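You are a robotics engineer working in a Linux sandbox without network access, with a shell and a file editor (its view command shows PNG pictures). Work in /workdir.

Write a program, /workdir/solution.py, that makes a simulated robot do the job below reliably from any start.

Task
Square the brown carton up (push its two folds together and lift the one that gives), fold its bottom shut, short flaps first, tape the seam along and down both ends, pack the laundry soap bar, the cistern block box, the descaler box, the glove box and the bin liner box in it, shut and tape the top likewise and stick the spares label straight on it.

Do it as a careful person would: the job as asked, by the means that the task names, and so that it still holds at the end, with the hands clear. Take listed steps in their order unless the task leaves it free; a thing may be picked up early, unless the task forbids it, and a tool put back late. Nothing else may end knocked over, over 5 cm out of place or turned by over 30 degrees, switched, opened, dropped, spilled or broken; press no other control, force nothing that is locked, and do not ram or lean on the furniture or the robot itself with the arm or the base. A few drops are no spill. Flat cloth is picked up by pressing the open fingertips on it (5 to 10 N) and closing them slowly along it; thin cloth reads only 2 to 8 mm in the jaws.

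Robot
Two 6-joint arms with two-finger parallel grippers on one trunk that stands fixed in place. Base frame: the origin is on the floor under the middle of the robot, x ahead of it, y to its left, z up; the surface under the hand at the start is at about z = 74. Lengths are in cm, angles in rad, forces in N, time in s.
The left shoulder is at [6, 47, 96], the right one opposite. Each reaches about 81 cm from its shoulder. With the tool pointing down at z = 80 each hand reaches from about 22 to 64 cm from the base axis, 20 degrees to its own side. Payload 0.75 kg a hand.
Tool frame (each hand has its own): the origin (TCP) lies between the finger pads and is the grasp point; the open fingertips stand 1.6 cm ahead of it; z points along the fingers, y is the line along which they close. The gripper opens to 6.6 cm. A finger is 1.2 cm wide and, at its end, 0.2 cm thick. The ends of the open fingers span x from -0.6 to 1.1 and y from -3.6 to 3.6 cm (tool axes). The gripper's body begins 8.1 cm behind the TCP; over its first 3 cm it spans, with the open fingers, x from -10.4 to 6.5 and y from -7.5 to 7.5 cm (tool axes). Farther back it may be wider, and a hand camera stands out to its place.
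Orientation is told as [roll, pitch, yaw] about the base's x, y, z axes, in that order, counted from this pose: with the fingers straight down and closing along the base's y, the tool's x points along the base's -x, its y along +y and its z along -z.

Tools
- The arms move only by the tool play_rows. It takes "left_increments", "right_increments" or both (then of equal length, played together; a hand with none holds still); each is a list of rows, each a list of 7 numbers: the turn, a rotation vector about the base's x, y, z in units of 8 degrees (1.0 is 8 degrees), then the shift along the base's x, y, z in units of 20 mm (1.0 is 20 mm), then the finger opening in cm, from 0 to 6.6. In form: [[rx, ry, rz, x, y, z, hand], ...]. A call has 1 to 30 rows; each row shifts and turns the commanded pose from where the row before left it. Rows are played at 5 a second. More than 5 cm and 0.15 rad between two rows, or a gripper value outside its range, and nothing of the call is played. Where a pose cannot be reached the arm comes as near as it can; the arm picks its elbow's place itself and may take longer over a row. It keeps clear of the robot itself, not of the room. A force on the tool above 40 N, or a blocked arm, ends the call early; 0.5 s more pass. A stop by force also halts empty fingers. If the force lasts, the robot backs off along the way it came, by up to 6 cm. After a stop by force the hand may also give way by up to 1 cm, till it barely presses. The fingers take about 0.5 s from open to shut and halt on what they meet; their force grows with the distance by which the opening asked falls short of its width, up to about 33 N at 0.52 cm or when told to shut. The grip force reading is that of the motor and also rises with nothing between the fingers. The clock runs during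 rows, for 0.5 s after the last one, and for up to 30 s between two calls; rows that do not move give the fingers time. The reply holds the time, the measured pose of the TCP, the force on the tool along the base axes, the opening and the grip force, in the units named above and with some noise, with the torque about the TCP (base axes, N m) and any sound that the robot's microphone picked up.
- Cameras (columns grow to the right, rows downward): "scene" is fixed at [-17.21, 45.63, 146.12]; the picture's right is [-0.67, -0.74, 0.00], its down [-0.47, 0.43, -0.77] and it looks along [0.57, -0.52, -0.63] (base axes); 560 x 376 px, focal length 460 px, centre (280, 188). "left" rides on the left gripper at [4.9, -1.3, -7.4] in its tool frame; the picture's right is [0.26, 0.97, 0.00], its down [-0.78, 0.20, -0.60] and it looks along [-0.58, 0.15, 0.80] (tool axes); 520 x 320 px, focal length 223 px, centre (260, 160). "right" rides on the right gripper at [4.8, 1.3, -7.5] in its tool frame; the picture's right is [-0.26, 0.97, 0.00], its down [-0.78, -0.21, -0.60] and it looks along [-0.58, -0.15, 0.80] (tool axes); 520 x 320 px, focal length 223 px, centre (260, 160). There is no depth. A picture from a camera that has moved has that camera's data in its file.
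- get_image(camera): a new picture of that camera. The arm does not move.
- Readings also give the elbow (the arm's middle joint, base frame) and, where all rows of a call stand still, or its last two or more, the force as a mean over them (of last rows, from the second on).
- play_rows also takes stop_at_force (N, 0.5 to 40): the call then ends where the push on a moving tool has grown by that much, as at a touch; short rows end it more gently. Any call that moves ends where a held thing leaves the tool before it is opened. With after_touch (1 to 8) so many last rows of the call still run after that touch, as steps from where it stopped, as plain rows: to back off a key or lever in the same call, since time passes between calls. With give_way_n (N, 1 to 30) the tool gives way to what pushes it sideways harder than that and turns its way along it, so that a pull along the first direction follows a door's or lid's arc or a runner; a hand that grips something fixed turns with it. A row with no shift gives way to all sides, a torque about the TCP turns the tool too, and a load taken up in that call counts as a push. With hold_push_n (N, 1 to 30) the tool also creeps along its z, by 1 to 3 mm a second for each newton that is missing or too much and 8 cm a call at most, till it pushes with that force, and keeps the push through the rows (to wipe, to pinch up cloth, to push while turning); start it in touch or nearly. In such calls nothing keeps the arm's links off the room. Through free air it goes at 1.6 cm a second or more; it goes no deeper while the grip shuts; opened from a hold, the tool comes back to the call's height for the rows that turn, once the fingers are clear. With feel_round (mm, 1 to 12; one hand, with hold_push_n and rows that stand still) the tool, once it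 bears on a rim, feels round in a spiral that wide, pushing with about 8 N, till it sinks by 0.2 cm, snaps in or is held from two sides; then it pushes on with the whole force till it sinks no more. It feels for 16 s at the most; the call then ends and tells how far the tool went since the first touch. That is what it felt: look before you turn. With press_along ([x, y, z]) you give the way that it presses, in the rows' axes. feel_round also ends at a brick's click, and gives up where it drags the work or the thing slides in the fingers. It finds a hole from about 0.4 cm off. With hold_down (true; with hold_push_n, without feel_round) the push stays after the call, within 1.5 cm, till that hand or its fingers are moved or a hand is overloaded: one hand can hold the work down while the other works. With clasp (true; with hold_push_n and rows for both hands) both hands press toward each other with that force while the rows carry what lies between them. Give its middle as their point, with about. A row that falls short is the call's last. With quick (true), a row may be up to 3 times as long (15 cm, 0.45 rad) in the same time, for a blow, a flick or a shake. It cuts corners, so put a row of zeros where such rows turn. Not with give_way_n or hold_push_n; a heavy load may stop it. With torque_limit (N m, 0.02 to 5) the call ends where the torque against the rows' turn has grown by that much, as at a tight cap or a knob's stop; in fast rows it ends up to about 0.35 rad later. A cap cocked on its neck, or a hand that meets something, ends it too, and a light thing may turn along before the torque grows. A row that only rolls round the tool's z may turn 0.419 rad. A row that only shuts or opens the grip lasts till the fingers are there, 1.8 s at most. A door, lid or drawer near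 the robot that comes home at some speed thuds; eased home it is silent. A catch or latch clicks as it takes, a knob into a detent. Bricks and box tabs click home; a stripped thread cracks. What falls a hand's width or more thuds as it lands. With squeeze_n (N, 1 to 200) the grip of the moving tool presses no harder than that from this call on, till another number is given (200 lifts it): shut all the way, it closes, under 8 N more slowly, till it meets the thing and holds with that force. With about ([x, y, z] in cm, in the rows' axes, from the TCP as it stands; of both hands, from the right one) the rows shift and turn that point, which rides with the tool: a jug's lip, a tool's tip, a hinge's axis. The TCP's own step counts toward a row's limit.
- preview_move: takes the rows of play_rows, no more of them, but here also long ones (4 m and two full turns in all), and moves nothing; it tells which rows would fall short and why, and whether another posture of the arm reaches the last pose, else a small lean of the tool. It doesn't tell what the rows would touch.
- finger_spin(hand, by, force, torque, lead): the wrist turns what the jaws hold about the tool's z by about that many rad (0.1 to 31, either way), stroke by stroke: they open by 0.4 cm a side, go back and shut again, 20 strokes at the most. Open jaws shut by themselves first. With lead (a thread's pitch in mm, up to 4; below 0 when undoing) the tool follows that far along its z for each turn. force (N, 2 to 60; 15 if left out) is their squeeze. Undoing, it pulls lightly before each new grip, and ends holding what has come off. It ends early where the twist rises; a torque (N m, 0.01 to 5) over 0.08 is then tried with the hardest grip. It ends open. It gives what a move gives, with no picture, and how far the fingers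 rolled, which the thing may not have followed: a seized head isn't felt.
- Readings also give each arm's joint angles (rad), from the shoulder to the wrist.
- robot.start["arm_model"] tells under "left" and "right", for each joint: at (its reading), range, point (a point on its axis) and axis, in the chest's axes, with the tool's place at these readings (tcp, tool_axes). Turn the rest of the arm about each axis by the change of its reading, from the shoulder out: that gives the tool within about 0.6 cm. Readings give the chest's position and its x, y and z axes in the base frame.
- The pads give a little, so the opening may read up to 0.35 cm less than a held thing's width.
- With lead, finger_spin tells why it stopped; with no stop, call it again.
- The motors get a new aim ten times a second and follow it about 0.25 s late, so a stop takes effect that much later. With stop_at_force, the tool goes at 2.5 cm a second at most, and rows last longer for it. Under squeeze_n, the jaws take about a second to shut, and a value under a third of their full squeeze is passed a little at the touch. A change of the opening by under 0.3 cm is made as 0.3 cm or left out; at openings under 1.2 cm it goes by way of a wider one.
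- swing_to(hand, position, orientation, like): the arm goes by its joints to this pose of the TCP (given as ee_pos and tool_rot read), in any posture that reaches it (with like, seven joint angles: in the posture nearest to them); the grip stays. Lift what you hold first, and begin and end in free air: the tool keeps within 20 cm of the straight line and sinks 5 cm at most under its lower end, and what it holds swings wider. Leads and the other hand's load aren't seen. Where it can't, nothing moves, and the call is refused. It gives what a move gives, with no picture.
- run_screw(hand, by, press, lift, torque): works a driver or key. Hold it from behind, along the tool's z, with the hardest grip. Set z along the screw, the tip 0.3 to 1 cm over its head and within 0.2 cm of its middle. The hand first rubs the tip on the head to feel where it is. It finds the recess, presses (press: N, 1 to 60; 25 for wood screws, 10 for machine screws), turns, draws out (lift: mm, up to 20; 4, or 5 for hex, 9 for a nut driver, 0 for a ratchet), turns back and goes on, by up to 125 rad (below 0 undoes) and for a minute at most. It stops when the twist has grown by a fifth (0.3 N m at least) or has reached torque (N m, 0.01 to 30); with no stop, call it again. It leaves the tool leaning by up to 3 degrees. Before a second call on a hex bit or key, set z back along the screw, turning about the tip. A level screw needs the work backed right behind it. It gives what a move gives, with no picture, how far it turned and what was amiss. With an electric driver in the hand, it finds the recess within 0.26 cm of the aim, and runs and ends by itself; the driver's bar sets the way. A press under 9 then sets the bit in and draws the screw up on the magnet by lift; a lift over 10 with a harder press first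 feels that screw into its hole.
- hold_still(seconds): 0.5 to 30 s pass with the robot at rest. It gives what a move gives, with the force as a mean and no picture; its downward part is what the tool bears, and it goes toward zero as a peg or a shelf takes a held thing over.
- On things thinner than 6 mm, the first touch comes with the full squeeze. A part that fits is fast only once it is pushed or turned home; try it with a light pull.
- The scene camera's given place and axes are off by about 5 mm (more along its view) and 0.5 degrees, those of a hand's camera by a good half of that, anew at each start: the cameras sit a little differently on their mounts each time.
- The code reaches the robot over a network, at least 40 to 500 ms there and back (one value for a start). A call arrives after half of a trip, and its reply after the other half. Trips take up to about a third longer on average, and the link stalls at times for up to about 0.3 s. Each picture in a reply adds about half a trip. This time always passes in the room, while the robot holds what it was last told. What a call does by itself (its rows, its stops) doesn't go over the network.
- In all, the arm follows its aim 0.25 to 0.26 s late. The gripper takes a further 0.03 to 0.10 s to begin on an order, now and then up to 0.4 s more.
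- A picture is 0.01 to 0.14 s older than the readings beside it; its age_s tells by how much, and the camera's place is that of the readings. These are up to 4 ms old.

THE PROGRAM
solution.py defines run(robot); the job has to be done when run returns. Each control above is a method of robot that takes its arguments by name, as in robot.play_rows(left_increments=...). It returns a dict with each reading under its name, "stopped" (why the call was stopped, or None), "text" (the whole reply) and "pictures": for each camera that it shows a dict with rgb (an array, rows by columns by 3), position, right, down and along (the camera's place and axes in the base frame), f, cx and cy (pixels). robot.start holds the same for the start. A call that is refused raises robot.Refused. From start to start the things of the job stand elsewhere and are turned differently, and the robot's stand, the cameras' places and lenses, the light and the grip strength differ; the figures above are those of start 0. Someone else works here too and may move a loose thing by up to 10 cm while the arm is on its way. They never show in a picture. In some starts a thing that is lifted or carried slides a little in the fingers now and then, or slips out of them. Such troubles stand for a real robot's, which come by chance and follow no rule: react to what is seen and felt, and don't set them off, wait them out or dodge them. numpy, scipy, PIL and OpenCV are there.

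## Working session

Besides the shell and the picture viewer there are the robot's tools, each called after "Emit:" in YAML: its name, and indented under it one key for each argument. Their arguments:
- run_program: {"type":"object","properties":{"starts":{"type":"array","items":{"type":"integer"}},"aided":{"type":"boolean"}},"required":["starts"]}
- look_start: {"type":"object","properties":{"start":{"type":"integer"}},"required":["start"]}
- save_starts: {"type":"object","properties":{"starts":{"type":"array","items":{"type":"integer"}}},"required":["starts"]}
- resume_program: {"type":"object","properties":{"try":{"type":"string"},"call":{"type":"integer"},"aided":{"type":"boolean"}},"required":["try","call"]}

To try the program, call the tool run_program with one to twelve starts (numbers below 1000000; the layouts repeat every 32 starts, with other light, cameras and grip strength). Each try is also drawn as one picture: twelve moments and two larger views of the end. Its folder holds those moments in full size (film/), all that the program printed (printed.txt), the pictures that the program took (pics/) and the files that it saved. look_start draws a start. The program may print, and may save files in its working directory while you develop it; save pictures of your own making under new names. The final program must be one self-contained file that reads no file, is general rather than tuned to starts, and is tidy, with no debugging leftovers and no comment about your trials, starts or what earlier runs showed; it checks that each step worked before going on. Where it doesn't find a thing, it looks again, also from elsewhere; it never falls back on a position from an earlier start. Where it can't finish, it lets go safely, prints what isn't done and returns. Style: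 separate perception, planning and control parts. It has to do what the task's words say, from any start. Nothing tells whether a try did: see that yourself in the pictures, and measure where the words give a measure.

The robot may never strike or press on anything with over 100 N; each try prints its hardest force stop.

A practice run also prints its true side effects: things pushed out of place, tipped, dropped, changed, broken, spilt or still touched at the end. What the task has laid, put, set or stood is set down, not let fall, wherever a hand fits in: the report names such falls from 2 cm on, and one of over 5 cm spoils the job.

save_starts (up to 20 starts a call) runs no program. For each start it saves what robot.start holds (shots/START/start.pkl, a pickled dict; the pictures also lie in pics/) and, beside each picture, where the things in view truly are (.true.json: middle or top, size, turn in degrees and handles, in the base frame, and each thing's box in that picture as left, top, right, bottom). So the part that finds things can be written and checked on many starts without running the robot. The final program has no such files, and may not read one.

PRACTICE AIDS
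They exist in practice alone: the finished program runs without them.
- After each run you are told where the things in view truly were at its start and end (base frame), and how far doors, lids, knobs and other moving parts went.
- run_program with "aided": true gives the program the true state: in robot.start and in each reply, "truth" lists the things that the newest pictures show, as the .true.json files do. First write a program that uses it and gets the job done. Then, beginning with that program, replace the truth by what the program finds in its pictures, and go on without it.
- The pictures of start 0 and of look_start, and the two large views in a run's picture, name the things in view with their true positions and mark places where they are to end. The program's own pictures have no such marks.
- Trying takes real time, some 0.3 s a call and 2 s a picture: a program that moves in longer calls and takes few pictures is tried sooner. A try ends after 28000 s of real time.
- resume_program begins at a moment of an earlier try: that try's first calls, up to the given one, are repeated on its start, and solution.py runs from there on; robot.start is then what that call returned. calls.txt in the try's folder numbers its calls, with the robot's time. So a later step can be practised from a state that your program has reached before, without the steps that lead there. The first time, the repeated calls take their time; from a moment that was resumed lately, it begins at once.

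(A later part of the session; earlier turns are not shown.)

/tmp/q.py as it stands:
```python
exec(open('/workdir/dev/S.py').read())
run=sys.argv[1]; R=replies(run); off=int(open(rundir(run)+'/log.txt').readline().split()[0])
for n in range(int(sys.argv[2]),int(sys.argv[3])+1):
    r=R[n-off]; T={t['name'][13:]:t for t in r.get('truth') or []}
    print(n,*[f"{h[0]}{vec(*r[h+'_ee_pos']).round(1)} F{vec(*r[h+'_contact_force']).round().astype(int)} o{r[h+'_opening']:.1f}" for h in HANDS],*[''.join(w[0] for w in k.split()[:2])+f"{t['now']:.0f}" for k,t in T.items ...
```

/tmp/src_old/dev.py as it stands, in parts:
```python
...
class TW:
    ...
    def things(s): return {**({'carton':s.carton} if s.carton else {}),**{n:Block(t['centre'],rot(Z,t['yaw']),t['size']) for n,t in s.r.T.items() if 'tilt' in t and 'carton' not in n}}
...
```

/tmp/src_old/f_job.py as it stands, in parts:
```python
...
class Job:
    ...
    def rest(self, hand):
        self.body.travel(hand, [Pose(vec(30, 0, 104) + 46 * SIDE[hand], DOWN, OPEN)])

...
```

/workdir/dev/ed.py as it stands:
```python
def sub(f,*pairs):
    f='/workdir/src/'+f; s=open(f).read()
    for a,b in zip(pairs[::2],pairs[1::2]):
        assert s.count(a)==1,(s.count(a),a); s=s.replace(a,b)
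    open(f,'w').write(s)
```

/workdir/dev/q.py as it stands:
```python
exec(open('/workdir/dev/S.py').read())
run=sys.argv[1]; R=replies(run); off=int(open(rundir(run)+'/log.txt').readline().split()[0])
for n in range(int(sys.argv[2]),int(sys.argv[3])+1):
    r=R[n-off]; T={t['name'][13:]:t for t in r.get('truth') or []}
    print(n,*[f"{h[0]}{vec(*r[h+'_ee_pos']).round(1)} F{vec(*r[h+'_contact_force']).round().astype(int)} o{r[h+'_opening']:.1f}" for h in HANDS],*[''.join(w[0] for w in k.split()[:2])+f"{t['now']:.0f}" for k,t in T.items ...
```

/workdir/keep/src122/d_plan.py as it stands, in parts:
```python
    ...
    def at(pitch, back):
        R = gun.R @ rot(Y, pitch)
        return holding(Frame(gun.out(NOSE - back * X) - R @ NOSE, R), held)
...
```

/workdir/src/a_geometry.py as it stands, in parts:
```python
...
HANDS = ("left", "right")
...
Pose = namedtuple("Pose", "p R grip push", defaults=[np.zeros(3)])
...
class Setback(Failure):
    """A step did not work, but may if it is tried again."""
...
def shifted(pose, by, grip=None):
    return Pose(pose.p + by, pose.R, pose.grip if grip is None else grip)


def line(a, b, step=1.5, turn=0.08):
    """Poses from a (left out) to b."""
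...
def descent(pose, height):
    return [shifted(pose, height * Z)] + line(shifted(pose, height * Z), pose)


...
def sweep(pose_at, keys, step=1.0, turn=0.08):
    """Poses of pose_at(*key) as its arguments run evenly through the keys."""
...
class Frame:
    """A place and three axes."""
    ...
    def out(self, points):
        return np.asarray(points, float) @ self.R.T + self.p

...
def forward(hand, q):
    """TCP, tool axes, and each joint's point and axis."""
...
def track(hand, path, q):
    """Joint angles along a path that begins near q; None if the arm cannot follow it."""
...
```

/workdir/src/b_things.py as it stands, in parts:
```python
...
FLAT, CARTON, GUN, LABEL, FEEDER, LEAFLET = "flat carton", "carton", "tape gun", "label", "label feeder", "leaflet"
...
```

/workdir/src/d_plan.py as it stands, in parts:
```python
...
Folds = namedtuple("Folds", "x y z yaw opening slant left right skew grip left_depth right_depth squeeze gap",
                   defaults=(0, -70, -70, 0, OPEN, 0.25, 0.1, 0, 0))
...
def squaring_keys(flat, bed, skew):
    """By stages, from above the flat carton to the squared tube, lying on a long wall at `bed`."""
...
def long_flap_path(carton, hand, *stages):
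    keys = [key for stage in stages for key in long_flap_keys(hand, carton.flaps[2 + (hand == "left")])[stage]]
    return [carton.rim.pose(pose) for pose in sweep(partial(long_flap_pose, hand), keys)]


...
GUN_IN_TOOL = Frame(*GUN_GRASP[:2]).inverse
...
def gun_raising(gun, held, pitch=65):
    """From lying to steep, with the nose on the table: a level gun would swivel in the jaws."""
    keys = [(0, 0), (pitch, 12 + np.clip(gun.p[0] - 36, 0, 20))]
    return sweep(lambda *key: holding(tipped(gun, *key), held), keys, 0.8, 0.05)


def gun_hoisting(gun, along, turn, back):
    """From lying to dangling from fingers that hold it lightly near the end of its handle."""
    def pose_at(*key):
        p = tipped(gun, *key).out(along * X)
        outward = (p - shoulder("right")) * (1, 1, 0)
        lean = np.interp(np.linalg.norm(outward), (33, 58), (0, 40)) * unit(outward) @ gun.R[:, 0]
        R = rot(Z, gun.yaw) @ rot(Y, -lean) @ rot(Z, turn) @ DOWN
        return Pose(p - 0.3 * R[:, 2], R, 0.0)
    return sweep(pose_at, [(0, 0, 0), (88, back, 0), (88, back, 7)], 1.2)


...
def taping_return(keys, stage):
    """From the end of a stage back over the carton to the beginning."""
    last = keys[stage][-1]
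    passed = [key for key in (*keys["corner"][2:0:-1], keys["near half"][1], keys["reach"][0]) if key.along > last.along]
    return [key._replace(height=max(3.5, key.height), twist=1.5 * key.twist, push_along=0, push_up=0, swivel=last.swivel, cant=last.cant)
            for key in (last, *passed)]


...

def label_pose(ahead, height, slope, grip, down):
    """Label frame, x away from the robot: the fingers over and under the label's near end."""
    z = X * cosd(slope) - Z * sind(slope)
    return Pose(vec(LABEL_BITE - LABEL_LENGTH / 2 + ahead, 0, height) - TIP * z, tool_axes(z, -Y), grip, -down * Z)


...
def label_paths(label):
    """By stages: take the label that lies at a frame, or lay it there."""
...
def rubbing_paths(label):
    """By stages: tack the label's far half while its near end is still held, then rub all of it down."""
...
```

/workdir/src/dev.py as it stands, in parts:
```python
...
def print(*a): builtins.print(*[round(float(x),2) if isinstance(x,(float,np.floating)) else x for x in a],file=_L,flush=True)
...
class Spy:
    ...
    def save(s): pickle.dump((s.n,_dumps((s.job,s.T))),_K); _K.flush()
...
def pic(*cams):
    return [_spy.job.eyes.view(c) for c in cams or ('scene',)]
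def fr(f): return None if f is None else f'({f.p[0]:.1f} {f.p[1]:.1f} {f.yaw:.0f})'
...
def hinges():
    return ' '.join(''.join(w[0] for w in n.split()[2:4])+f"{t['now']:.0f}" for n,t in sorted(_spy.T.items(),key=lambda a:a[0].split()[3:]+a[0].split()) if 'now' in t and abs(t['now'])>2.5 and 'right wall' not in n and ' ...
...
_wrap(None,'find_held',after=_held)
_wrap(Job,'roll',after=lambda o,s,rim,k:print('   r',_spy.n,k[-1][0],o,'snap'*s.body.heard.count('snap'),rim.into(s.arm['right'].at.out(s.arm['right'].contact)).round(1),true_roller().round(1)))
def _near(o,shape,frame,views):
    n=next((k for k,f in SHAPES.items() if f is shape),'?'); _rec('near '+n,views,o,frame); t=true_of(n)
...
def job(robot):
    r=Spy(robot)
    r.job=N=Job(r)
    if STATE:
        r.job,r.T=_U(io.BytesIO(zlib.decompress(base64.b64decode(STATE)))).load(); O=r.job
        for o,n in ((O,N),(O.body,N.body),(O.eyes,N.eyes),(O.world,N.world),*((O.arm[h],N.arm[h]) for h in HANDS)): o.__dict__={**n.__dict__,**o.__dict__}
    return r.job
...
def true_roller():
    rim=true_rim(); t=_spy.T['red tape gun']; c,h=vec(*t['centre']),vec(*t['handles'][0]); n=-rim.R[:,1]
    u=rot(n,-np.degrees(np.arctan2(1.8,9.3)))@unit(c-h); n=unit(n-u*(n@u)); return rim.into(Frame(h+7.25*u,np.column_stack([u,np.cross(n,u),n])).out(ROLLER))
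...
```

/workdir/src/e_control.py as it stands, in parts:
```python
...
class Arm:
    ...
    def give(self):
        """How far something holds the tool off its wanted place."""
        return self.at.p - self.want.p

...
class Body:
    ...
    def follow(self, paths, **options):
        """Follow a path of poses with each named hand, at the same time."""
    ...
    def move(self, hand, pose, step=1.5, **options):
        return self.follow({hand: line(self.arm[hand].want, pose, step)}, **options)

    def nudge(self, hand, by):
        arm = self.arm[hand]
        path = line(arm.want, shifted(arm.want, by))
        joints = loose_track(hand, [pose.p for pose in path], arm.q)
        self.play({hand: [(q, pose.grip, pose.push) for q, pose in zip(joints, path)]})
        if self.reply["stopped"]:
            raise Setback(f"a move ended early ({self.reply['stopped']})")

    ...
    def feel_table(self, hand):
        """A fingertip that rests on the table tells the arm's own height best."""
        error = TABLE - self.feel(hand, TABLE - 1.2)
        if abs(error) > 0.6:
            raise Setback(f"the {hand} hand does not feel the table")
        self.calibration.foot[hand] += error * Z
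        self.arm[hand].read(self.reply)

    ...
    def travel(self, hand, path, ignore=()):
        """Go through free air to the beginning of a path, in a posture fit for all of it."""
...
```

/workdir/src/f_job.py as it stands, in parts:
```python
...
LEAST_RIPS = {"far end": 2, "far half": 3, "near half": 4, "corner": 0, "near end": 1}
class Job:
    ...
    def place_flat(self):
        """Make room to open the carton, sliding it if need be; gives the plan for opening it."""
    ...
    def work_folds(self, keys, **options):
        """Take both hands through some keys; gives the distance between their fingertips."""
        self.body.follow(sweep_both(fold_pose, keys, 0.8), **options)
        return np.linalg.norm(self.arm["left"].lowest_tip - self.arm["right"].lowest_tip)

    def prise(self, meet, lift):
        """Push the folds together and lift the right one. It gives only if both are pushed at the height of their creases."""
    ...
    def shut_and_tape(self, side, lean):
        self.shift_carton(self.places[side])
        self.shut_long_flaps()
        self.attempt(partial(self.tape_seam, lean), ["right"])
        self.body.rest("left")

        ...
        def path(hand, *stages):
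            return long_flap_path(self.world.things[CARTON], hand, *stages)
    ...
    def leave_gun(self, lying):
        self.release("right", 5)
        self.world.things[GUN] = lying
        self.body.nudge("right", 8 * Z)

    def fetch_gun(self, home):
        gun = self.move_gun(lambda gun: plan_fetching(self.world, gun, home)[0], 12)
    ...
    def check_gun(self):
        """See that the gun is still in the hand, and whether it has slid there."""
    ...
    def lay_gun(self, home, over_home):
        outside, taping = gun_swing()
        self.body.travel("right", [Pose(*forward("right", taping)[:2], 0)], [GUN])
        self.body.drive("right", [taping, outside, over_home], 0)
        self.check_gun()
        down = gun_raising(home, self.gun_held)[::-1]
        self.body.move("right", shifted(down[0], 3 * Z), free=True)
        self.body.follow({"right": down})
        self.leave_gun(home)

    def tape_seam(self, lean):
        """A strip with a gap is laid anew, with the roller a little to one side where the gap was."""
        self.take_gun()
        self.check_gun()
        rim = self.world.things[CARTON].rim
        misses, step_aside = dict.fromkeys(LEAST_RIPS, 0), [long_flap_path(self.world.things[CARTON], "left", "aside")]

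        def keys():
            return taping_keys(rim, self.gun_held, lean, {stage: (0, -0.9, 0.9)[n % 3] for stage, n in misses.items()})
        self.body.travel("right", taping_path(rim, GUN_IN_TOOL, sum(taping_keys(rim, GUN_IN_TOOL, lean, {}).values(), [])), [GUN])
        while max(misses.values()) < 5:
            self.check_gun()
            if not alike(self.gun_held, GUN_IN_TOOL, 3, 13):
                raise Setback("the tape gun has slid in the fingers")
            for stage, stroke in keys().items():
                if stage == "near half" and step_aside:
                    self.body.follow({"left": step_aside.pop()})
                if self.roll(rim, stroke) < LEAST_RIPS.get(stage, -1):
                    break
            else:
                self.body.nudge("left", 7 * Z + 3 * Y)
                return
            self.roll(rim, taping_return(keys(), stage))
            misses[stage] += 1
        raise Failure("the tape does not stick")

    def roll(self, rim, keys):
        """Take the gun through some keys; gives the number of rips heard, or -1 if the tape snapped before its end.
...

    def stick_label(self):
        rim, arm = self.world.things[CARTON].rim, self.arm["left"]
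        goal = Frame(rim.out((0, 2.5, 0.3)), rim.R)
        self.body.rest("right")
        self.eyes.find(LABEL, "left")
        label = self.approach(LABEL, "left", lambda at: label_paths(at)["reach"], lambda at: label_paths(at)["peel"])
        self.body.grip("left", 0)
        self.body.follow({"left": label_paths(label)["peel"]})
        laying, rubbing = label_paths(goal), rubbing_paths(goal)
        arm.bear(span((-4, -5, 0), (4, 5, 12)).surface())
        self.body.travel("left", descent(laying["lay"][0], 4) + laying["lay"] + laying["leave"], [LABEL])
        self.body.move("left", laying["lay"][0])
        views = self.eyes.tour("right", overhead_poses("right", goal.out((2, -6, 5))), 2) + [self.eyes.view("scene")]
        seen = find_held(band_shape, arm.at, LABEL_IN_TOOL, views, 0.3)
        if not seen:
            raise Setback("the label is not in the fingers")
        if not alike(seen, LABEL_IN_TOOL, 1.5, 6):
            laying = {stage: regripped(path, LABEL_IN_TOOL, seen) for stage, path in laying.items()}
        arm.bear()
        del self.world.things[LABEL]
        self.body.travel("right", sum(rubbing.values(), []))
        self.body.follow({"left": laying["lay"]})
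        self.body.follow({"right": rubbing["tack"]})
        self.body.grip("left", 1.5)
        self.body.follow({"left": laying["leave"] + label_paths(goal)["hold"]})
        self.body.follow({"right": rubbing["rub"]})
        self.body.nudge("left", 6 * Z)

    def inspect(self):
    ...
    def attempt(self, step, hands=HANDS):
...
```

```bash
cd /workdir && PYTHONPATH=dev python3 - <<'E'
from ed import sub
sub('f_job.py','''        self.body.nudge("right", 8 * Z)
        self.gun_held, self.put_back["right"] = GUN_IN_TOOL, partial(self.lay_gun, gun, arm.q)
        self.body.drive''','''        self.gun_held, self.put_back["right"] = GUN_IN_TOOL, partial(self.lower_gun, gun)
        self.body.nudge("right", 8 * Z)
        self.put_back["right"] = partial(self.lay_gun, gun, arm.q)
        self.body.drive''',
'''        self.check_gun()
        down = gun_raising(home, self.gun_held)[::-1]
        self.body.move("right", shifted(down[0], 3 * Z), free=True)
''','''        self.put_back["right"] = partial(self.lower_gun, home)
        self.lower_gun(home)

    def lower_gun(self, home):
        self.check_gun()
        down = gun_lowering(home, self.gun_held, self.arm["right"].q)
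        self.body.move("right", down[0], free=True)
''')
sub('d_plan.py','''def gun_hoisting(''','''def gun_lowering(gun, held, q):
    """From hanging over its place, with the joints at q, to lying there: as steep at first as the wrist allows."""
    here = Pose(*forward("right", q)[:2], 0.0)
    paths = [descent(up[-1], 3) + up[-2::-1] for up in (gun_raising(gun, held, pitch) for pitch in (65, 55, 45))]
    return next((path for path in paths if track("right", line(here, path[0]) + path, q)), paths[-1])


def gun_hoisting(''')
E
cut -c1-170 runs/134_start47/log.txt | head -150
```

```text
0 STEP 0
   edge 24.8 lea(78.8 -18.6 -6) fla(45.6 -13.9 -64)e(0.2 -0.4 1) tap(41.9 -57.4 -11)e(-0.0 -0.3 -1) lab(58.0 14.1 10)e(0.4 -0.1 -0)
52 STEP 1
52 square_up
   f 58 flat ca (45.6 -14.0 -64) e(0.1 -0.4 1)
58 park bin lin
   g 63 bin lin e(-0.1 -0.4 0) -> e(-0.4 -0.6 0)
   f 76 flat ca (45.5 -14.0 -64) e(0.1 -0.4 1)
   w 93 2 a40.96 h2.0 -0.01 -0.59
   w 95 2 a41.01 h2.0 -0.04 -0.15
   w 97 2 a41.03 h2.0 0.03 0.01
   w 98 22 a40.30 h22.0 -0.12 -0.06
Trying again: the carton has slipped from between the hands.
107 square_up
   f 113 flat ca (46.6 -14.4 -62) e(1.2 -0.4 2)
113 park cistern
   f 131 flat ca (46.6 -14.6 -62) e(1.2 -0.5 2)
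131 slide_flat
   f 145 flat ca (41.1 -9.4 -62) e(0.4 -0.4 0)
145 park descale
   f 165 flat ca (41.1 -9.4 -61) e(0.3 -0.4 1)
   w 180 2 a40.97 h2.2 -0.08 -0.42
   w 182 2 a41.00 h3.2 0.00 -0.03
   w 183 22 a39.82 h26.2 -0.13 0.03
Trying again: the carton has slipped from between the hands.
192 square_up
   f 198 flat ca (41.1 -10.0 -61) e(0.2 -0.3 0)
   w 213 2 a40.96 h2.0 -0.10 -0.53
   w 215 2 a40.95 h3.5 -0.04 -0.04
   w 216 22 a39.51 h26.2 -0.11 -0.13
Trying again: the carton does not open.
223 square_up
   f 229 flat ca (43.1 -10.1 -59) e(2.0 -0.0 2)
   w 244 2 a40.40 h5.4 -0.07 -0.66
   w 246 2 a40.47 h6.8 -0.05 -0.08
   w 247 22 a39.64 h20.5 -0.08 0.10
   c 261 5 (36.1 -14.1 90) sh-4 [0 0 0 0] e[ 0.2 -0.3  0.1] y-89.0 lw87
261 STEP 2
261 stand_up
261 carry
   c 278 5 (35.6 -6.1 1) sh-3 [0 0 1 0] e[ 0.2 -0.1 -0.2] y-179.0 lw87
278 STEP 3
278 fold_short_flap bottom -1 140
   c 294 5 (34.9 -6.1 2) sh-3 [65  0  0 -1] e[ 0.1 -0.2 -0.2] y-178.0 rb81 lw88
294 STEP 4
294 fold_short_flap bottom 1 140
   c 310 5 (35.4 -6.0 0) sh-2 [65 65  0  1] e[ 0.2 -0.  -0.2] y-180.0 lb82 rb81 lw88
310 STEP 5
310 shut_and_tape bottom 78
310 shut_long_flaps
   c 328 3 (35.4 -5.4 0) sh-3 [90 90  7 90] e[ 0.3 -0.  -0.2] y-179.0 fb90 lb90 rb90 lw88
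   c 344 3 (35.3 -5.6 1) sh-3 [90 90 90 90] e[ 0.2  0.  -0.2] y-180.0 bb90 fb89 lb90 rb90 lw88
344 tape_seam 78
344 take_gun
344 settle_gun
   r 375 14.3 0  [14.3 -0.1 -4.8] [14.4  0.1 -5.2]
   r 376 13.5 3  [13.5  0.2  0.8] [13.5  0.6  0. ]
   r 378 1 4  [ 0.9 -0.4  2.2] [ 0.7 -0.1  1.4]
   r 381 -10.4 6  [-10.6  -0.4   2.2] [-10.6  -0.3   1.5]
   r 384 -14.3 0  [-14.5  -0.3   0.8] [-13.9  -0.8  -0. ]
   r 385 -13.5 2  [-13.4  -0.5  -2.9] [-13.8  -0.9  -5.2]
   r 387 -18 -1 snap [-17.4  -1.   10.2] [-17.7  -1.2   7.9]
391 STEP 6
391 lay_gun
   c 413 5 (35.3 -5.4 1) sh-2 [90 90 90 83] e[ 0.2 -0.1 -0.2] y-179.0 bb90 fb90 lb90 rb90 lw88
419 STEP 7
   c 439 5 (41.4 -5.6 2) sh1 [0 0 1 2] e[0.2 0.1 0.1] y-88.0 bb90 fb90 lb90 rb90 lw88
439 STEP 8
439 carry
   c 456 5 (32.8 -6.4 -3) sh3 [ 0  0 -2  4] e[ 0.1  0.1 -0. ] y-3.0 bb90 fb90 lb90 rb90 lw88
456 STEP 9
456 pack laundry
   c 468 5 (32.9 -6.4 -3) sh3 [ 0  0 -2  4] e[ 0.2  0.1 -0. ] y-3.0 bb90 fb90 lb90 rb90 lw88
   in lau[ 6.  -5.2  2.4]-1
488 STEP 10
488 pack cistern
   c 500 5 (32.8 -6.5 -3) sh3 [ 0  0 -2  4] e[ 0.1  0.  -0. ] y-3.0 bb90 fb90 lb90 rb90 lw88
   in lau[ 6.  -5.2  2.4]-1 cis[-5.6 -5.9  2.2]1
520 STEP 11
520 pack descale
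   c 532 5 (32.8 -6.4 -3) sh3 [ 0  0 -3  4] e[ 0.1  0.1 -0. ] y-3.0 bb90 fb90 lb90 rb90 lw88
   in lau[ 6.2 -5.7  2.4]2 cis[-5.7 -5.9  2.2]0 des[6.6 0.6 2.5]-1
556 STEP 12
556 pack glove b
   c 568 5 (32.9 -6.6 -4) sh3 [ 0  0 -2  4] e[ 0.1  0.1 -0. ] y-3.0 bb90 fb90 lb90 rb90 lw88
   in lau[ 6.1 -5.7  2.4]2 cis[-5.6 -5.9  2.2]1 des[6.6 0.6 2.5]-1 glo[-5.6  5.4  2.6]-1
587 STEP 13
587 pack bin lin
   c 599 5 (33.0 -6.3 -4) sh3 [ 0  0 -2  3] e[ 0.2  0.1 -0. ] y-4.0 bb90 fb90 lb90 rb90 lw88
   in lau[ 6.2 -5.7  2.4]2 cis[-5.6 -5.9  2.2]1 des[6.6 0.7 2.5]-1 glo[-5.5  6.   2.6]0 bin[-4.1  0.4  2.7]0
620 STEP 14
620 fold_short_flap top -1 130
620 carry
   c 635 5 (40.0 -6.2 -1) sh3 [ 0  0 -1  2] e[ 0.2  0.  -0. ] y-1.0 bb90 fb90 lb90 rb90 lw88
   c 651 5 (40.0 -6.1 -1) sh3 [65  0 -1  2] e[ 0.2  0.1 -0. ] y-1.0 bb90 fb90 lb90 rb90 lt87 lw88
651 STEP 15
651 fold_short_flap top 1 130
   c 667 5 (40.8 -6.7 -1) sh3 [65 65  1  0] e[ 0.2  0.  -0. ] y-1.0 bb90 fb90 lb90 rb90 lt77 rt76 lw88
667 STEP 16
667 shut_and_tape top 66
667 shut_long_flaps
   c 685 3 (40.8 -6.7 -1) sh1 [90 90  1 88] e[ 0.3 -0.1 -0. ] y-1.0 bb90 fb90 lb90 rb90 ft86 lt90 rt89 lw88
   c 701 3 (40.7 -6.7 -1) sh1 [90 90 90 90] e[ 0.2 -0.1 -0. ] y-1.0 bb90 fb90 lb90 rb90 bt90 ft89 lt90 rt90 lw88
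701 tape_seam 66
701 take_gun
701 settle_gun
   r 724 14.3 0  [14.  -0.1 -5.2] [14.   0.3 -5.3]
   r 725 13.5 2  [13.5  0.3  1.3] [13.7  1.5  0.9]
   r 727 1 1  [ 5.7 -2.3  1.3] [12.9  1.4  0.8]
   r 728 16 0  [16.5 -1.1  5.9] [18.1  2.4  4.9]
   r 731 14.3 0 snap [14.  -0.1 -5.1] [15.1  0.5 -5.2]
   r 732 13.5 3  [13.4  0.3  0.9] [14.9  1.3  0.5]
   r 734 1 0  [ 5.7 -0.2  1.3] [13.  -0.2  0.7]
   r 735 16 -1 snap [16.5  2.2  5.7] [17.8  2.4  4.6]
   h 737 (array([1.6, 0. , 0.1]), -4)
   r 738 14.3 0  [14.1 -0.2 -5.1] [15.6  1.4 -5.2]
   r 739 13.5 0  [13.3  0.4  0.8] [14.9  2.7  0.5]
   r 740 16 0  [16.3  0.2  5.8] [18.   2.4  5.4]
   h 742 (array([1.9, 0. , 0.2]), -4)
   r 743 14.3 0  [13.9 -0.1 -5.1] [15.3  2.1 -5.3]
   r 744 13.5 0  [13.9 -0.9  1. ] [15.5  1.9  0.8]
   r 745 16 0  [16.4  0.1  5.8] [18.   3.   5.5]
   h 747 (array([2. , 0. , 0.5]), -7)
   r 748 14.3 0  [14.1 -0.2 -5.1] [15.5  1.6 -5.2]
   r 749 13.5 0  [13.6  1.4  1.2] [15.2  4.2  1. ]
   r 750 16 0  [16.3  0.2  5.9] [18.   2.9  5.8]
   h 752 (array([2.2, 0. , 0.7]), -9)
   r 753 14.3 0  [13.9 -0.  -5.2] [15.2  2.5 -5.6]
   r 754 13.5 0  [13.6  0.2  0.8] [15.4  3.6  0.1]
   r 755 16 0  [16.4  0.1  5.8] [18.3  3.4  5.2]
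   h 757 (array([2.7, 0. , 1.3]), -15)
Trying again: the tape gun has slid in the fingers.
758 lay_gun
  ! 759 ['stopped in row 5 (right hand): the force on the tool passed its limit at 44 N (the readings are from after the stop); the commanded pose is now the measured one
Trying again: the right arm is held up on its way.
762 lay_gun
   h 769 (array([2.8, 0. , 1.1]), -13)
   c 789 5 (39.4 -7.3 -3) sh3 [90 90 85 89] e[ 0.3 -0.  -0. ] y-2.0 bb90 fb90 lb90 rb90 bt90 ft89 lt90 rt90 lw88
789 shut_and_tape top 66
789 shut_long_flaps
   c 801 3 (39.4 -7.3 -3) sh3 [90 90 85 83] e[ 0.3 -0.  -0. ] y-2.0 bb90 fb90 lb90 rb90 bt90 ft89 lt90 rt90 lw88
   c 816 3 (39.4 -7.3 -2) sh1 [90 90 84 90] e[ 0.3 -0.1 -0. ] y-2.0 bb90 fb90 lb90 rb90 bt90 ft90 lt90 rt90 lw88
816 tape_seam 66
816 take_gun
816 settle_gun
   r 839 14.3 0  [14.1 -0.  -4.8] [14.  0. -5.]
   r 840 13.5 2  [13.4  0.4  1. ] [13.6  0.8  0.5]
   r 842 1 1  [ 5.9 -2.5  1.4] [13.1 -1.2  0.6]
   r 843 16 -1 snap [16.4 -1.1  5.7] [17.5 -0.1  4.4]
   h 845 (array([1.1, 0. , 1.1]), 0)
```

```bash
cd /workdir && PYTHONPATH=dev python3 - <<'E'
from ed import sub
sub('f_job.py','''    def stick_label(self):
        rim, arm = self.world.things[CARTON].rim, self.arm["left"]
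        goal = Frame(rim.out((0, 2.5, 0.3)), rim.R)
        self.body.rest("right")
''','''    def stick_label(self):
        goal = label_place(self.world.things[CARTON].rim)
        if LABEL in self.world.things:
            self.lay_label(goal)
        for hand, path in (("left", label_paths(goal)["hold"]), ("right", rubbing_paths(goal)["rub"])):
            if np.linalg.norm(self.arm[hand].at.p - path[0].p) > 8:
                self.body.travel(hand, descent(path[0], 6) + path)
            self.body.follow({hand: path})
        self.body.nudge("left", 6 * Z)

    def lay_label(self, goal):
        """Peel the label off its feeder and tack it down."""
        arm = self.arm["left"]
        self.body.rest("right")
''',
'''        self.body.follow({"left": laying["leave"] + label_paths(goal)["hold"]})
        self.body.follow({"right": rubbing["rub"]})
        self.body.nudge("left", 6 * Z)
''','''        self.body.follow({"left": laying["leave"]})
''',
'''        self.attempt(partial(self.tape_seam, lean), ["right"])
''','''        step_aside = [long_flap_path(self.world.things[CARTON], "left", "aside")]
        self.attempt(partial(self.tape_seam, lean, step_aside), ["right"])
''',
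'''    def tape_seam(self, lean):
        """A strip with a gap is laid anew, with the roller a little to one side where the gap was."""
''','''    def tape_seam(self, lean, step_aside):
        """Lay a strip; halfway, the holding hand takes the path that is left in `step_aside`.

        A strip with a gap is laid anew, with the roller a little to one side where the gap was.
        """
''',
'''        rim = self.world.things[CARTON].rim
        misses, step_aside = dict.fromkeys(LEAST_RIPS, 0), [long_flap_path(self.world.things[CARTON], "left", "aside")]
''','''        rim, misses = self.world.things[CARTON].rim, dict.fromkeys(LEAST_RIPS, 0)
''',
'''            self.roll(rim, taping_return(keys(), stage))
            misses[stage] += 1
''','''            caught = np.linalg.norm(self.arm["right"].give) > 3
            self.roll(rim, taping_return(keys(), stage))
            if caught:
                raise Setback("the roller has caught on the carton")
            misses[stage] += 1
''')
sub('d_plan.py','''def label_pose(''','''def label_place(rim):
    """On the carton's top, and far enough out for the hand that comes from the robot's side."""
    return Frame(rim.out((np.clip(40.5 - rim.p[0], 0, 3.5), 2.5, 0.3)), rim.R)


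def label_pose(''')
sub('dev.py',"true_roller().round(1)))\ndef _near","true_roller().round(1),np.linalg.norm(s.arm['right'].give).round(1)))\ndef _near")
E
grep -n "STEPS" dev/b | head; sed -n 150,200p runs/134_start47/log.txt | cut -c1-200; python3 dev/q.py 134_start47 97 101;  python3 dev/q.py 134_start47 183 186
```

```text
16:print("STEPS='park pack slide_flat square_up stand_up carry shut_and_tape fold_short_flap shut_long_flaps fetch_gun settle_gun take_gun lay_gun tape_seam stick_label'.split()")
   h 845 (array([1.1, 0. , 1.1]), 0)
   r 846 14.3 0  [14.  -0.1 -5. ] [14.9  0.2 -5.1]
   r 847 13.5 2  [13.5  0.4  1. ] [14.9  0.7  0.5]
   r 849 1 1  [ 5.6 -2.9 -0. ] [13.4 -1.8 -0.9]
   r 850 16 -1 snap [16.2 -0.1  5.5] [17.8  0.6  4.3]
   h 852 (array([1.6, 0. , 1.5]), -23)
Trying again: the tape gun has slid in the fingers.
853 lay_gun
   h 860 (array([2.2, 0. , 1.1]), 1)
   c 873 3 (37.8 -7.9 -2) sh3 [90 90 84 83] e[ 0.2 -0.  -0. ] y-2.0 bb90 fb90 lb90 rb90 bt90 ft90 lt90 rt90 lw88
873 tape_seam 66
873 take_gun
873 settle_gun
   r 896 14.3 0  [14.1 -0.1 -4.8] [14.1  0.4 -5. ]
   r 897 13.5 2  [13.5  0.3  0.9] [13.6  0.9  0.3]
   r 899 1 3  [ 1.1 -0.6  2. ] [ 0.9 -0.1  1.4]
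   r 902 -10.4 5  [-10.3  -0.9   2.1] [-10.4   0.    1.5]
   r 905 -14.3 1  [-14.4  -0.4   0.5] [-13.7   0.4  -0.2]
   r 906 -13.5 2 snap [-12.3  -0.8  -1.3] [-13.8  -0.9  -5.4]
   r 908 -18 -1 snap [-16.2  -1.3  12. ] [-17.3  -1.1   8.3]
912 STEP 17
912 lay_gun
   c 934 5 (37.8 -7.8 -2) sh3 [90 90 84 84] e[ 0.2 -0.  -0. ] y-2.0 bb90 fb90 lb90 rb90 bt90 ft90 lt90 rt90 lw88
939 STEP 18
939 stick_label
  ! 970 ["left hand out of reach, approached as far as the arm can: row 14 (row 14: the arm would meet the robot's body; short by 0.4 cm and 0.0 rad)"]
Trying again: a move ended early (out of reach).
  ! 971 ["left hand out of reach, approached as far as the arm can: row 1 (row 1: the arm would meet the robot's body; short by 0.9 cm and 0.017 rad)"]
   c 987 5 (37.9 -7.7 -3) sh3 [90 90 84 83] e[ 0.2 -0.1 -0. ] y-2.0 bb90 fb90 lb90 rb90 bt90 ft90 lt90 rt90 lw88
987 stick_label
EXC KeyError('label') [('run', 2471), ('attempt', 2305), ('g', 2395), ('stick_label', 2267), ('g', 2395), ('find', 1823)]
97 l[37.8  2.7 76.9] F[-8 12  3] o6.6 r[ 53.4 -30.   77.9] F[12 -3 -5] o6.6 lw2 [57.6, 14.2, 81.5]
98 l[37.9  3.  77.2] F[ 5  0 -4] o6.6 r[ 52.5 -28.8  83.4] F[ 9 -8 -2] o6.6 lw22 [57.6, 14.2, 81.5]
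99 l[38.   1.1 85.6] F[ 6 -5 -6] o1.9 r[ 47.  -32.2  89.8] F[10 -1 -3] o1.9 lw5 [44.3, -55.9, 76.9]
100 l[37.6 -6.5 94.5] F[-6  7  3] o1.6 r[ 38.2 -24.7  95. ] F[-6 -1  1] o1.6 lw5 [60.2, 14.6, 77.7]
101 l[37.7 -6.6 94.5] F[-6  7  2] o3.6 r[ 38.2 -24.7  95. ] F[-5 -2  0] o1.6 lw5 [60.2, 14.6, 77.7]
183 l[32.6  7.  77.3] F[ 2  0 -6] o6.6 r[ 48.7 -23.3  83.6] F[ 4 -8 -4] o6.6 lw26 [57.6, 14.2, 81.5]
184 l[35.4  5.7 86.1] F[-5  4  3] o1.9 r[ 45.1 -27.6  89.8] F[ 9  1 -3] o1.9 lw2 [57.6, 14.2, 81.5]
185 l[37.7 -1.9 94.5] F[-5  6  4] o1.7 r[ 38.4 -20.2  95. ] F[-6 -3  1] o1.6 lw2 [57.6, 14.2, 81.5]
186 l[37.8 -2.  94.5] F[-6  6  4] o3.6 r[ 38.4 -20.2  95. ] F[-5 -3  2] o1.6 lw2 [57.6, 14.2, 81.5]
```

```bash
cd /workdir && cat dev/b; dev/b 134_start47 52 <<'E'
def run(robot):
    self=J=job(robot)
    bed, skew = self.place_flat()
    print('bed',fr(bed),skew); J.plan=bed,skew
    keys = squaring_keys(self.world.things[FLAT], bed, skew)
    for hand in HANDS[::-1]:
        self.body.travel(hand, sweep(partial(fold_pose, hand), sum(keys.values(), [])))
    self.work_folds(keys["reach"], free=True)
    self.work_folds(keys["lower"])
    for hand in HANDS:
        self.body.feel_table(hand)
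    self.work_folds(keys["ready"])
    _spy.save(); print(_spy.n,'saved')
    self.prise(keys["meet"], keys["prise"])
    K=np.array(keys['bend'][:4],float); K=np.vstack([np.linspace(a,b,4)[:-1] for a,b in zip(K,K[1:])])
    for a,b in zip(K,K[1:]):
        self.work_folds([Folds(*a),Folds(*b)]); pic('scene','left'); print(_spy.n,round(b[4]),hinges(),[ (x.give.round(1),x.force.round()) for x in J.arm.values()], _spy.T['brown carton']['yaw'],_spy.T['brown carton']['centre'])
E
```

```text
#!/bin/bash
# b [k] [RUN CALL]
rm -f /workdir/v/a.png
cd /workdir; if [ "$1" = k ]; then shift; else cat > src/exp.py; fi
python3 - $1 $2 > /tmp/state.py <<'P'
import sys,glob,pickle,base64
st=None; n=int(sys.argv[2]) if len(sys.argv)>2 else 0
if n:
    try:
        f=open(sorted(glob.glob(f'runs/{sys.argv[1]}*'))[0]+'/states.pkl','rb')
        while st is None:
            k,s=pickle.load(f)
            if k==n: st=base64.b64encode(s).decode()
    except (OSError,EOFError): print('no state',file=sys.stderr)
print(f'\nFROM={n}; STATE={st!r}; VERB=0')
print("STEPS='park pack slide_flat square_up stand_up carry shut_and_tape fold_short_flap shut_long_flaps fetch_gun settle_gun take_gun lay_gun tape_seam stick_label'.split()")
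P
cat src/[a-f]*_*.py /tmp/state.py src/dev.py src/exp.py src/devend.py > solution.py
python3 dev/names.py solution.py
```

Emit:
resume_program:
  try: "134_start47"
  call: 52
  aided: true

```text
start 47: the program ran to its end; ended at 220 s after 70 calls; force stops 0; side effects: sp carton right is still touched; sp carton back is still touched; sp carton left is still touched; picture: runs/135_start47/film.png
truly, at the start (base frame, cm): brown carton middle [41.7, -5.9, 74.2], turned -65.0 degrees; laundry soap bar middle [40.5, 34.4, 75.7], turned -8.0 degrees; brown carton inside top [37.5, -7.9, 82.8], turned -65.0 degrees; cistern block box middle [43.8, 17.5, 75.5], turned 105.0 degrees; descaler box middle [33.1, 15.8, 75.8], turned -149.0 degrees; glove box middle [34.5, -40.7, 75.9], turned -17.0 degrees; bin liner box middle [56.4, -38.0, 76.0], turned 28.0 degrees; spares label middle [57.6, 14.2, 81.5], turned -80.0 degrees; brown carton left wall middle [40.2, -2.8, 74.9], turned to 2.0 degrees (shut 90.0, open 0.0); brown carton left bottom flap middle [31.9, -6.7, 74.9], turned to 0.0 degrees (shut 90.0, open 0.0); brown carton left top flap middle [48.6, 1.2, 74.9], turned to 0.0 degrees (shut 90.0, open 0.0); brown carton front bottom flap middle [33.0, -10.0, 74.2], turned to 0.0 degrees (shut 90.0, open 0.0); brown carton back bottom flap middle [40.3, -25.4, 75.2], turned to 0.0 degrees (shut 90.0, open 0.0); brown carton front top flap middle [50.4, -1.8, 74.2], turned to 0.0 degrees (shut 90.0, open 0.0); brown carton back wall middle [49.0, -21.3, 75.2], turned to 178.0 degrees (shut 90.0, open 0.0); label feeder middle [60.2, 14.6, 77.7], turned -80.0 degrees
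truly, at the end (base frame, cm): brown carton middle [43.7, -10.9, 76.9], turned -64.0 degrees; laundry soap bar middle [40.5, 34.4, 75.7], turned -8.0 degrees; cistern block box middle [43.8, 17.5, 75.5], turned 105.0 degrees; descaler box middle [33.1, 15.8, 75.8], turned -149.0 degrees; glove box middle [34.5, -40.7, 75.9], turned -17.0 degrees; bin liner box middle [54.5, -44.0, 76.0], turned -28.0 degrees; spares label middle [57.6, 14.2, 81.5], turned -80.0 degrees; brown carton left wall middle [41.1, -5.2, 86.3], turned to 62.1 degrees (shut 90.0, open 0.0); brown carton right wall middle [51.3, -26.5, 80.8], turned to 62.1 degrees (shut 90.0, open 0.0); brown carton back wall middle [48.7, -20.8, 90.2], turned to 117.9 degrees (shut 90.0, open 0.0); brown carton left bottom flap middle [32.7, -9.2, 86.4], turned to 0.0 degrees (shut 90.0, open 0.0); brown carton left top flap middle [49.4, -1.2, 86.2], turned to 0.0 degrees (shut 90.0, open 0.0); brown carton right top flap middle [59.6, -22.5, 80.7], turned to -0.0 degrees (shut 90.0, open 0.0); brown carton right bottom flap middle [43.0, -30.6, 80.9], turned to -0.0 degrees (shut 90.0, open 0.0); brown carton back top flap middle [57.3, -16.6, 90.1], turned to -0.0 degrees (shut 90.0, open 0.0); brown carton back bottom flap middle [40.0, -25.0, 90.3], turned to 0.0 degrees (shut 90.0, open 0.0)
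truly, parts that move: brown carton left wall turns from 90 (shut) to 0 (open) degrees: 2 at the start, 2 to 62.1 on the way, 62.1 at the end; brown carton left bottom flap turns from 90 (shut) to 0 (open) degrees: 0 at the start, 0 to 0 on the way, 0 at the end; brown carton left top flap turns from 90 (shut) to 0 (open) degrees: 0 at the start, 0 to 0 on the way, 0 at the end; brown carton front bottom flap turns from 90 (shut) to 0 (open) degrees: 0 at the start, 0 to 0 on the way, 0 at the end; brown carton back bottom flap turns from 90 (shut) to 0 (open) degrees: 0 at the start, 0 to 0 on the way, 0 at the end; brown carton front top flap turns from 90 (shut) to 0 (open) degrees: 0 at the start, 0 to 0 on the way, 0 at the end; brown carton back wall turns from 90 (shut) to 0 (open) degrees: 178 at the start, 117.9 to 178 on the way, 117.9 at the end; brown carton back top flap turns from 90 (shut) to 0 (open) degrees: 0 at the start, 0 to 0 on the way, -0 at the end
```

```bash
cd /workdir && dev/l 220; cat dev/v
```

```text
/workdir/runs/135_start47 122 219.5 s get_image
   f 58 flat ca (45.6 -14.0 -64) e(0.1 -0.4 1)
58 park bin lin
   f 76 flat ca (45.5 -14.0 -64) e(0.1 -0.4 1)
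bed (38.0 -16.0 -90) -12
92 saved
   w 93 2 a40.93 h2.0 0.06 -0.47
   w 95 2 a41.00 h2.0 -0.09 -0.15
   w 97 2 a41.02 h2.0 -0.02 0.00
   w 98 22 a40.31 h22.2 -0.14 -0.00
   w 99 28.0 a39.79 h29.4 -0.14 0.26
101 28 lw29 [(([ 0.1, -0. , -0.1]), ([ 1.,  1., -5.])), (([-0.2,  0.3,  0.3]), ([ 6., -6., -3.]))] -65.0 [42.1, -6.6, 74.2]
   w 102 34.0 a39.26 h34.7 0.03 0.04
104 34 lw35 [(([0.1, 0. , 0. ]), ([0., 4., 1.])), (([-0.2,  0.2,  0. ]), ([ 4., -5., -5.]))] -65.0 [42.3, -7.3, 74.2]
   w 105 40.0 a38.89 h38.3 0.10 0.01
107 40 lw38 [(([0.1, 0.1, 0.1]), ([-1.,  5.,  1.])), (([-0.1, -0.1,  0. ]), ([ 4., -6., -5.]))] -65.0 [42.7, -8.0, 74.3]
   w 108 44.0 a38.42 h42.2 -0.47 0.40
110 44 lw42 [(([-0.1,  0.1, -0.5]), ([ 5., -3., -8.])), (([-0.3,  0.3,  0.4]), ([-8., -6., -0.]))] -65.0 [42.9, -8.8, 74.7]
   w 111 48.0 a37.42 h50.0 -0.41 0.57
113 48 lw50 [(([-0.3, -0.1, -0.4]), ([ 6., -4., -8.])), (([-0.4,  0.7,  0.6]), ([-9., -4.,  0.]))] -65.0 [43.3, -9.9, 75.1]
   w 114 52.0 a36.68 h54.6 -0.27 0.49
116 52 lw55 [(([-0.2, -0.1, -0.3]), ([ 2., -0., -1.])), (([-0.4,  0.7,  0.5]), ([-10.,  -4.,   1.]))] -64.0 [43.7, -10.7, 75.8]
   w 117 54.0 a36.14 h58.1 -0.38 0.47
119 54 lw58 [(([-0.3, -0.2, -0.4]), ([ 5., -3., -8.])), (([-0.4,  0.9,  0.5]), ([-10.,  -3.,   0.]))] -64.0 [43.7, -10.8, 76.3]
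   w 120 56.0 a35.52 h62.1 -0.31 0.47
122 56 lw62 [(([-0.3, -0.2, -0.3]), ([ 5., -6., -8.])), (([-0.5,  1.1,  0.5]), ([-11.,  -2.,   1.]))] -64.0 [43.7, -10.9, 76.9]
#!/usr/bin/env python3
"""v [cols] [scale] [slice] : montage of the pictures of the newest run (hand pictures turned upright)"""
import sys,glob,os,json
sys.path.insert(0,'/workdir/dev')
from mont import mont
from PIL import Image
run=os.environ.get('RUN')
run=sorted(glob.glob(f'/workdir/runs/{run}*'))[-1] if run else max(glob.glob('/workdir/runs/*'),key=lambda d:int(os.path.basename(d).split('_')[0]))
f=sorted([x for x in glob.glob(run+'/pics/*.png') if '/000_' not in x],key=lambda x:int(os.path.basename(x).split('_')[0]))
cols=int(sys.argv[1]) if len(sys.argv)>1 else 3; sc=float(sys.argv[2]) if len(sys.argv)>2 else 1
if len(sys.argv)>3:
    a=sys.argv[3]
    if ':' in a: f=eval('f['+a+']')
    elif a.isalpha(): f=[x for x in f if a in os.path.basename(x)]
    elif '-' in a: lo,hi=map(int,a.split('-')); f=[x for x in f if lo<=int(os.path.basename(x).split('_')[0])<=hi]
    else: f=[x for x in f if int(os.path.basename(x).split('_')[0]) in eval('['+a+']')]
ims=[]
for x in f:
    i=Image.open(x).convert('RGB')
    j=x[:-4]+'.json'
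    if os.path.exists(j) and json.load(open(j))['down'][2]>0: i=i.rotate(180)
    ims.append(i)
print(run,len(f))
mont(ims,'/workdir/v/a.png',cols,sc,[os.path.basename(x) for x in f])
```

```bash
cd /workdir && dev/b 135_start47 92 <<'E'
def run(robot):
    self=J=job(robot)
    bed, skew = J.plan
    keys = squaring_keys(self.world.things[FLAT], bed, skew)
    self.prise(keys["meet"], keys["prise"])
    K=np.array(keys['bend'][:4],float)
    for a,b in zip(K,K[1:]):
        self.work_folds([Folds(*a),Folds(*b)]); pic('scene','left','right'); print(_spy.n,round(b[4]),hinges(),[ (x.give.round(1),x.force.round(),x.q) for x in J.arm.values()], _spy.T['brown carton']['yaw'],_spy.T['brown carton']['centre'])
E
```

```text
(no output)
```

Emit:
resume_program:
  try: "135_start47"
  call: 92
  aided: true

```text
start 47: the program ran to its end; ended at 215 s after 18 calls; force stops 0; side effects: none; picture: runs/136_start47/film.png
truly, at the start (base frame, cm): brown carton middle [41.7, -5.9, 74.2], turned -65.0 degrees; laundry soap bar middle [40.5, 34.4, 75.7], turned -8.0 degrees; brown carton inside top [37.5, -7.9, 82.8], turned -65.0 degrees; cistern block box middle [43.8, 17.5, 75.5], turned 105.0 degrees; descaler box middle [33.1, 15.8, 75.8], turned -149.0 degrees; glove box middle [34.5, -40.7, 75.9], turned -17.0 degrees; bin liner box middle [56.4, -38.0, 76.0], turned 28.0 degrees; spares label middle [57.6, 14.2, 81.5], turned -80.0 degrees; brown carton left wall middle [40.2, -2.8, 74.9], turned to 2.0 degrees (shut 90.0, open 0.0); brown carton left bottom flap middle [31.9, -6.7, 74.9], turned to 0.0 degrees (shut 90.0, open 0.0); brown carton left top flap middle [48.6, 1.2, 74.9], turned to 0.0 degrees (shut 90.0, open 0.0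); brown carton front bottom flap middle [33.0, -10.0, 74.2], turned to 0.0 degrees (shut 90.0, open 0.0); brown carton back bottom flap middle [40.3, -25.4, 75.2], turned to 0.0 degrees (shut 90.0, open 0.0); brown carton front top flap middle [50.4, -1.8, 74.2], turned to 0.0 degrees (shut 90.0, open 0.0); brown carton back wall middle [49.0, -21.3, 75.2], turned to 178.0 degrees (shut 90.0, open 0.0); label feeder middle [60.2, 14.6, 77.7], turned -80.0 degrees
truly, at the end (base frame, cm): brown carton middle [41.5, -6.4, 74.2], turned -64.0 degrees; laundry soap bar middle [40.5, 34.4, 75.7], turned -8.0 degrees; brown carton inside top [37.3, -8.5, 82.8], turned -64.0 degrees; cistern block box middle [43.8, 17.5, 75.5], turned 105.0 degrees; descaler box middle [33.1, 15.8, 75.8], turned -149.0 degrees; glove box middle [34.5, -40.7, 75.9], turned -17.0 degrees; bin liner box middle [54.5, -44.0, 76.0], turned -28.0 degrees; spares label middle [57.6, 14.2, 81.5], turned -80.0 degrees; brown carton left wall middle [40.0, -3.2, 75.3], turned to 4.9 degrees (shut 90.0, open 0.0); brown carton left bottom flap middle [31.7, -7.3, 75.3], turned to 0.0 degrees (shut 90.0, open 0.0); brown carton left top flap middle [48.3, 0.9, 75.3], turned to 0.0 degrees (shut 90.0, open 0.0); brown carton front bottom flap middle [32.9, -10.6, 74.2], turned to -0.0 degrees (shut 90.0, open 0.0); brown carton front top flap middle [50.2, -2.2, 74.2], turned to 0.2 degrees (shut 90.0, open 0.0); brown carton right wall middle [50.5, -24.8, 74.9], turned to 4.9 degrees (shut 90.0, open 0.0); brown carton back wall middle [49.0, -21.6, 76.0], turned to 175.1 degrees (shut 90.0, open 0.0); brown carton right bottom flap middle [42.2, -28.9, 74.9], turned to -0.1 degrees (shut 90.0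, open 0.0)
truly, parts that move: brown carton left wall turns from 90 (shut) to 0 (open) degrees: 2 at the start, 2 to 38.4 on the way, 4.9 at the end; brown carton left bottom flap turns from 90 (shut) to 0 (open) degrees: 0 at the start, 0 to 0 on the way, 0 at the end; brown carton left top flap turns from 90 (shut) to 0 (open) degrees: 0 at the start, 0 to 0 on the way, 0 at the end; brown carton front bottom flap turns from 90 (shut) to 0 (open) degrees: 0 at the start, 0 to 0 on the way, -0 at the end; brown carton back bottom flap turns from 90 (shut) to 0 (open) degrees: 0 at the start, 0 to 0 on the way, 0 at the end; brown carton front top flap turns from 90 (shut) to 0 (open) degrees: 0 at the start, 0 to 0.2 on the way, 0.2 at the end; brown carton back wall turns from 90 (shut) to 0 (open) degrees: 178 at the start, 141.6 to 178 on the way, 175.1 at the end; brown carton back top flap turns from 90 (shut) to 0 (open) degrees: 0 at the start, 0 to 0 on the way, -0 at the end
```

```bash
cd /workdir && dev/l 280; dev/v 3 0.9 -9:
```

```text
/workdir/runs/136_start47 110 214.6 s get_image
   w 93 2 a40.94 h2.0 0.08 -0.46
   w 95 2 a41.03 h2.0 -0.10 -0.11
   w 97 2 a40.99 h2.0 0.00 0.07
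   w 98 22 a40.38 h21.8 -0.18 -0.03
   w 99 40.0 a38.90 h38.3 0.10 -0.01
102 40 lw38 [(([0.1, 0.1, 0.1]), ([-1.,  4.,  2.]), ([ 0.82,  0.72,  1.71,  1.44,  0.4 , -0.1 ])), (([-0.1, -0.1, -0. ]), ([ 4., -5., -4.]), ([ 0.26,  0.64,  1.26,  0.32,  1.32, -0.29]))] -65.0 [42.6, -8.0, 74.3]
   w 103 52.0 a34.83 h4.9 0.25 0.48
106 52 lw5 [(([-0.2, -0.4,  0.2]), ([ 3., -2., -1.]), ([ 0.81,  0.71,  1.77,  1.98,  0.49, -0.66])), (([-0.8,  2. ,  0.5]), ([-11.,  -1.,   1.]), ([ 0.08,  0.77,  1.09,  0.56,  1.54, -0.47]))] -64.0 [41.5, -6.4, 74.2]
   w 107 58.0 a33.95 h4.9 0.22 0.55
110 58 lw5 [(([-0.3, -0.4,  0.2]), ([ 5., -6., -6.]), ([ 0.8 ,  0.64,  1.81,  2.01,  0.52, -0.68])), (([-0.8,  2. ,  0.6]), ([-13.,  -1.,  -0.]), ([ 0.04,  0.82,  1.03,  0.66,  1.63, -0.49]))] -64.0 [41.5, -6.4, 74.2]
/workdir/runs/136_start47 9
```

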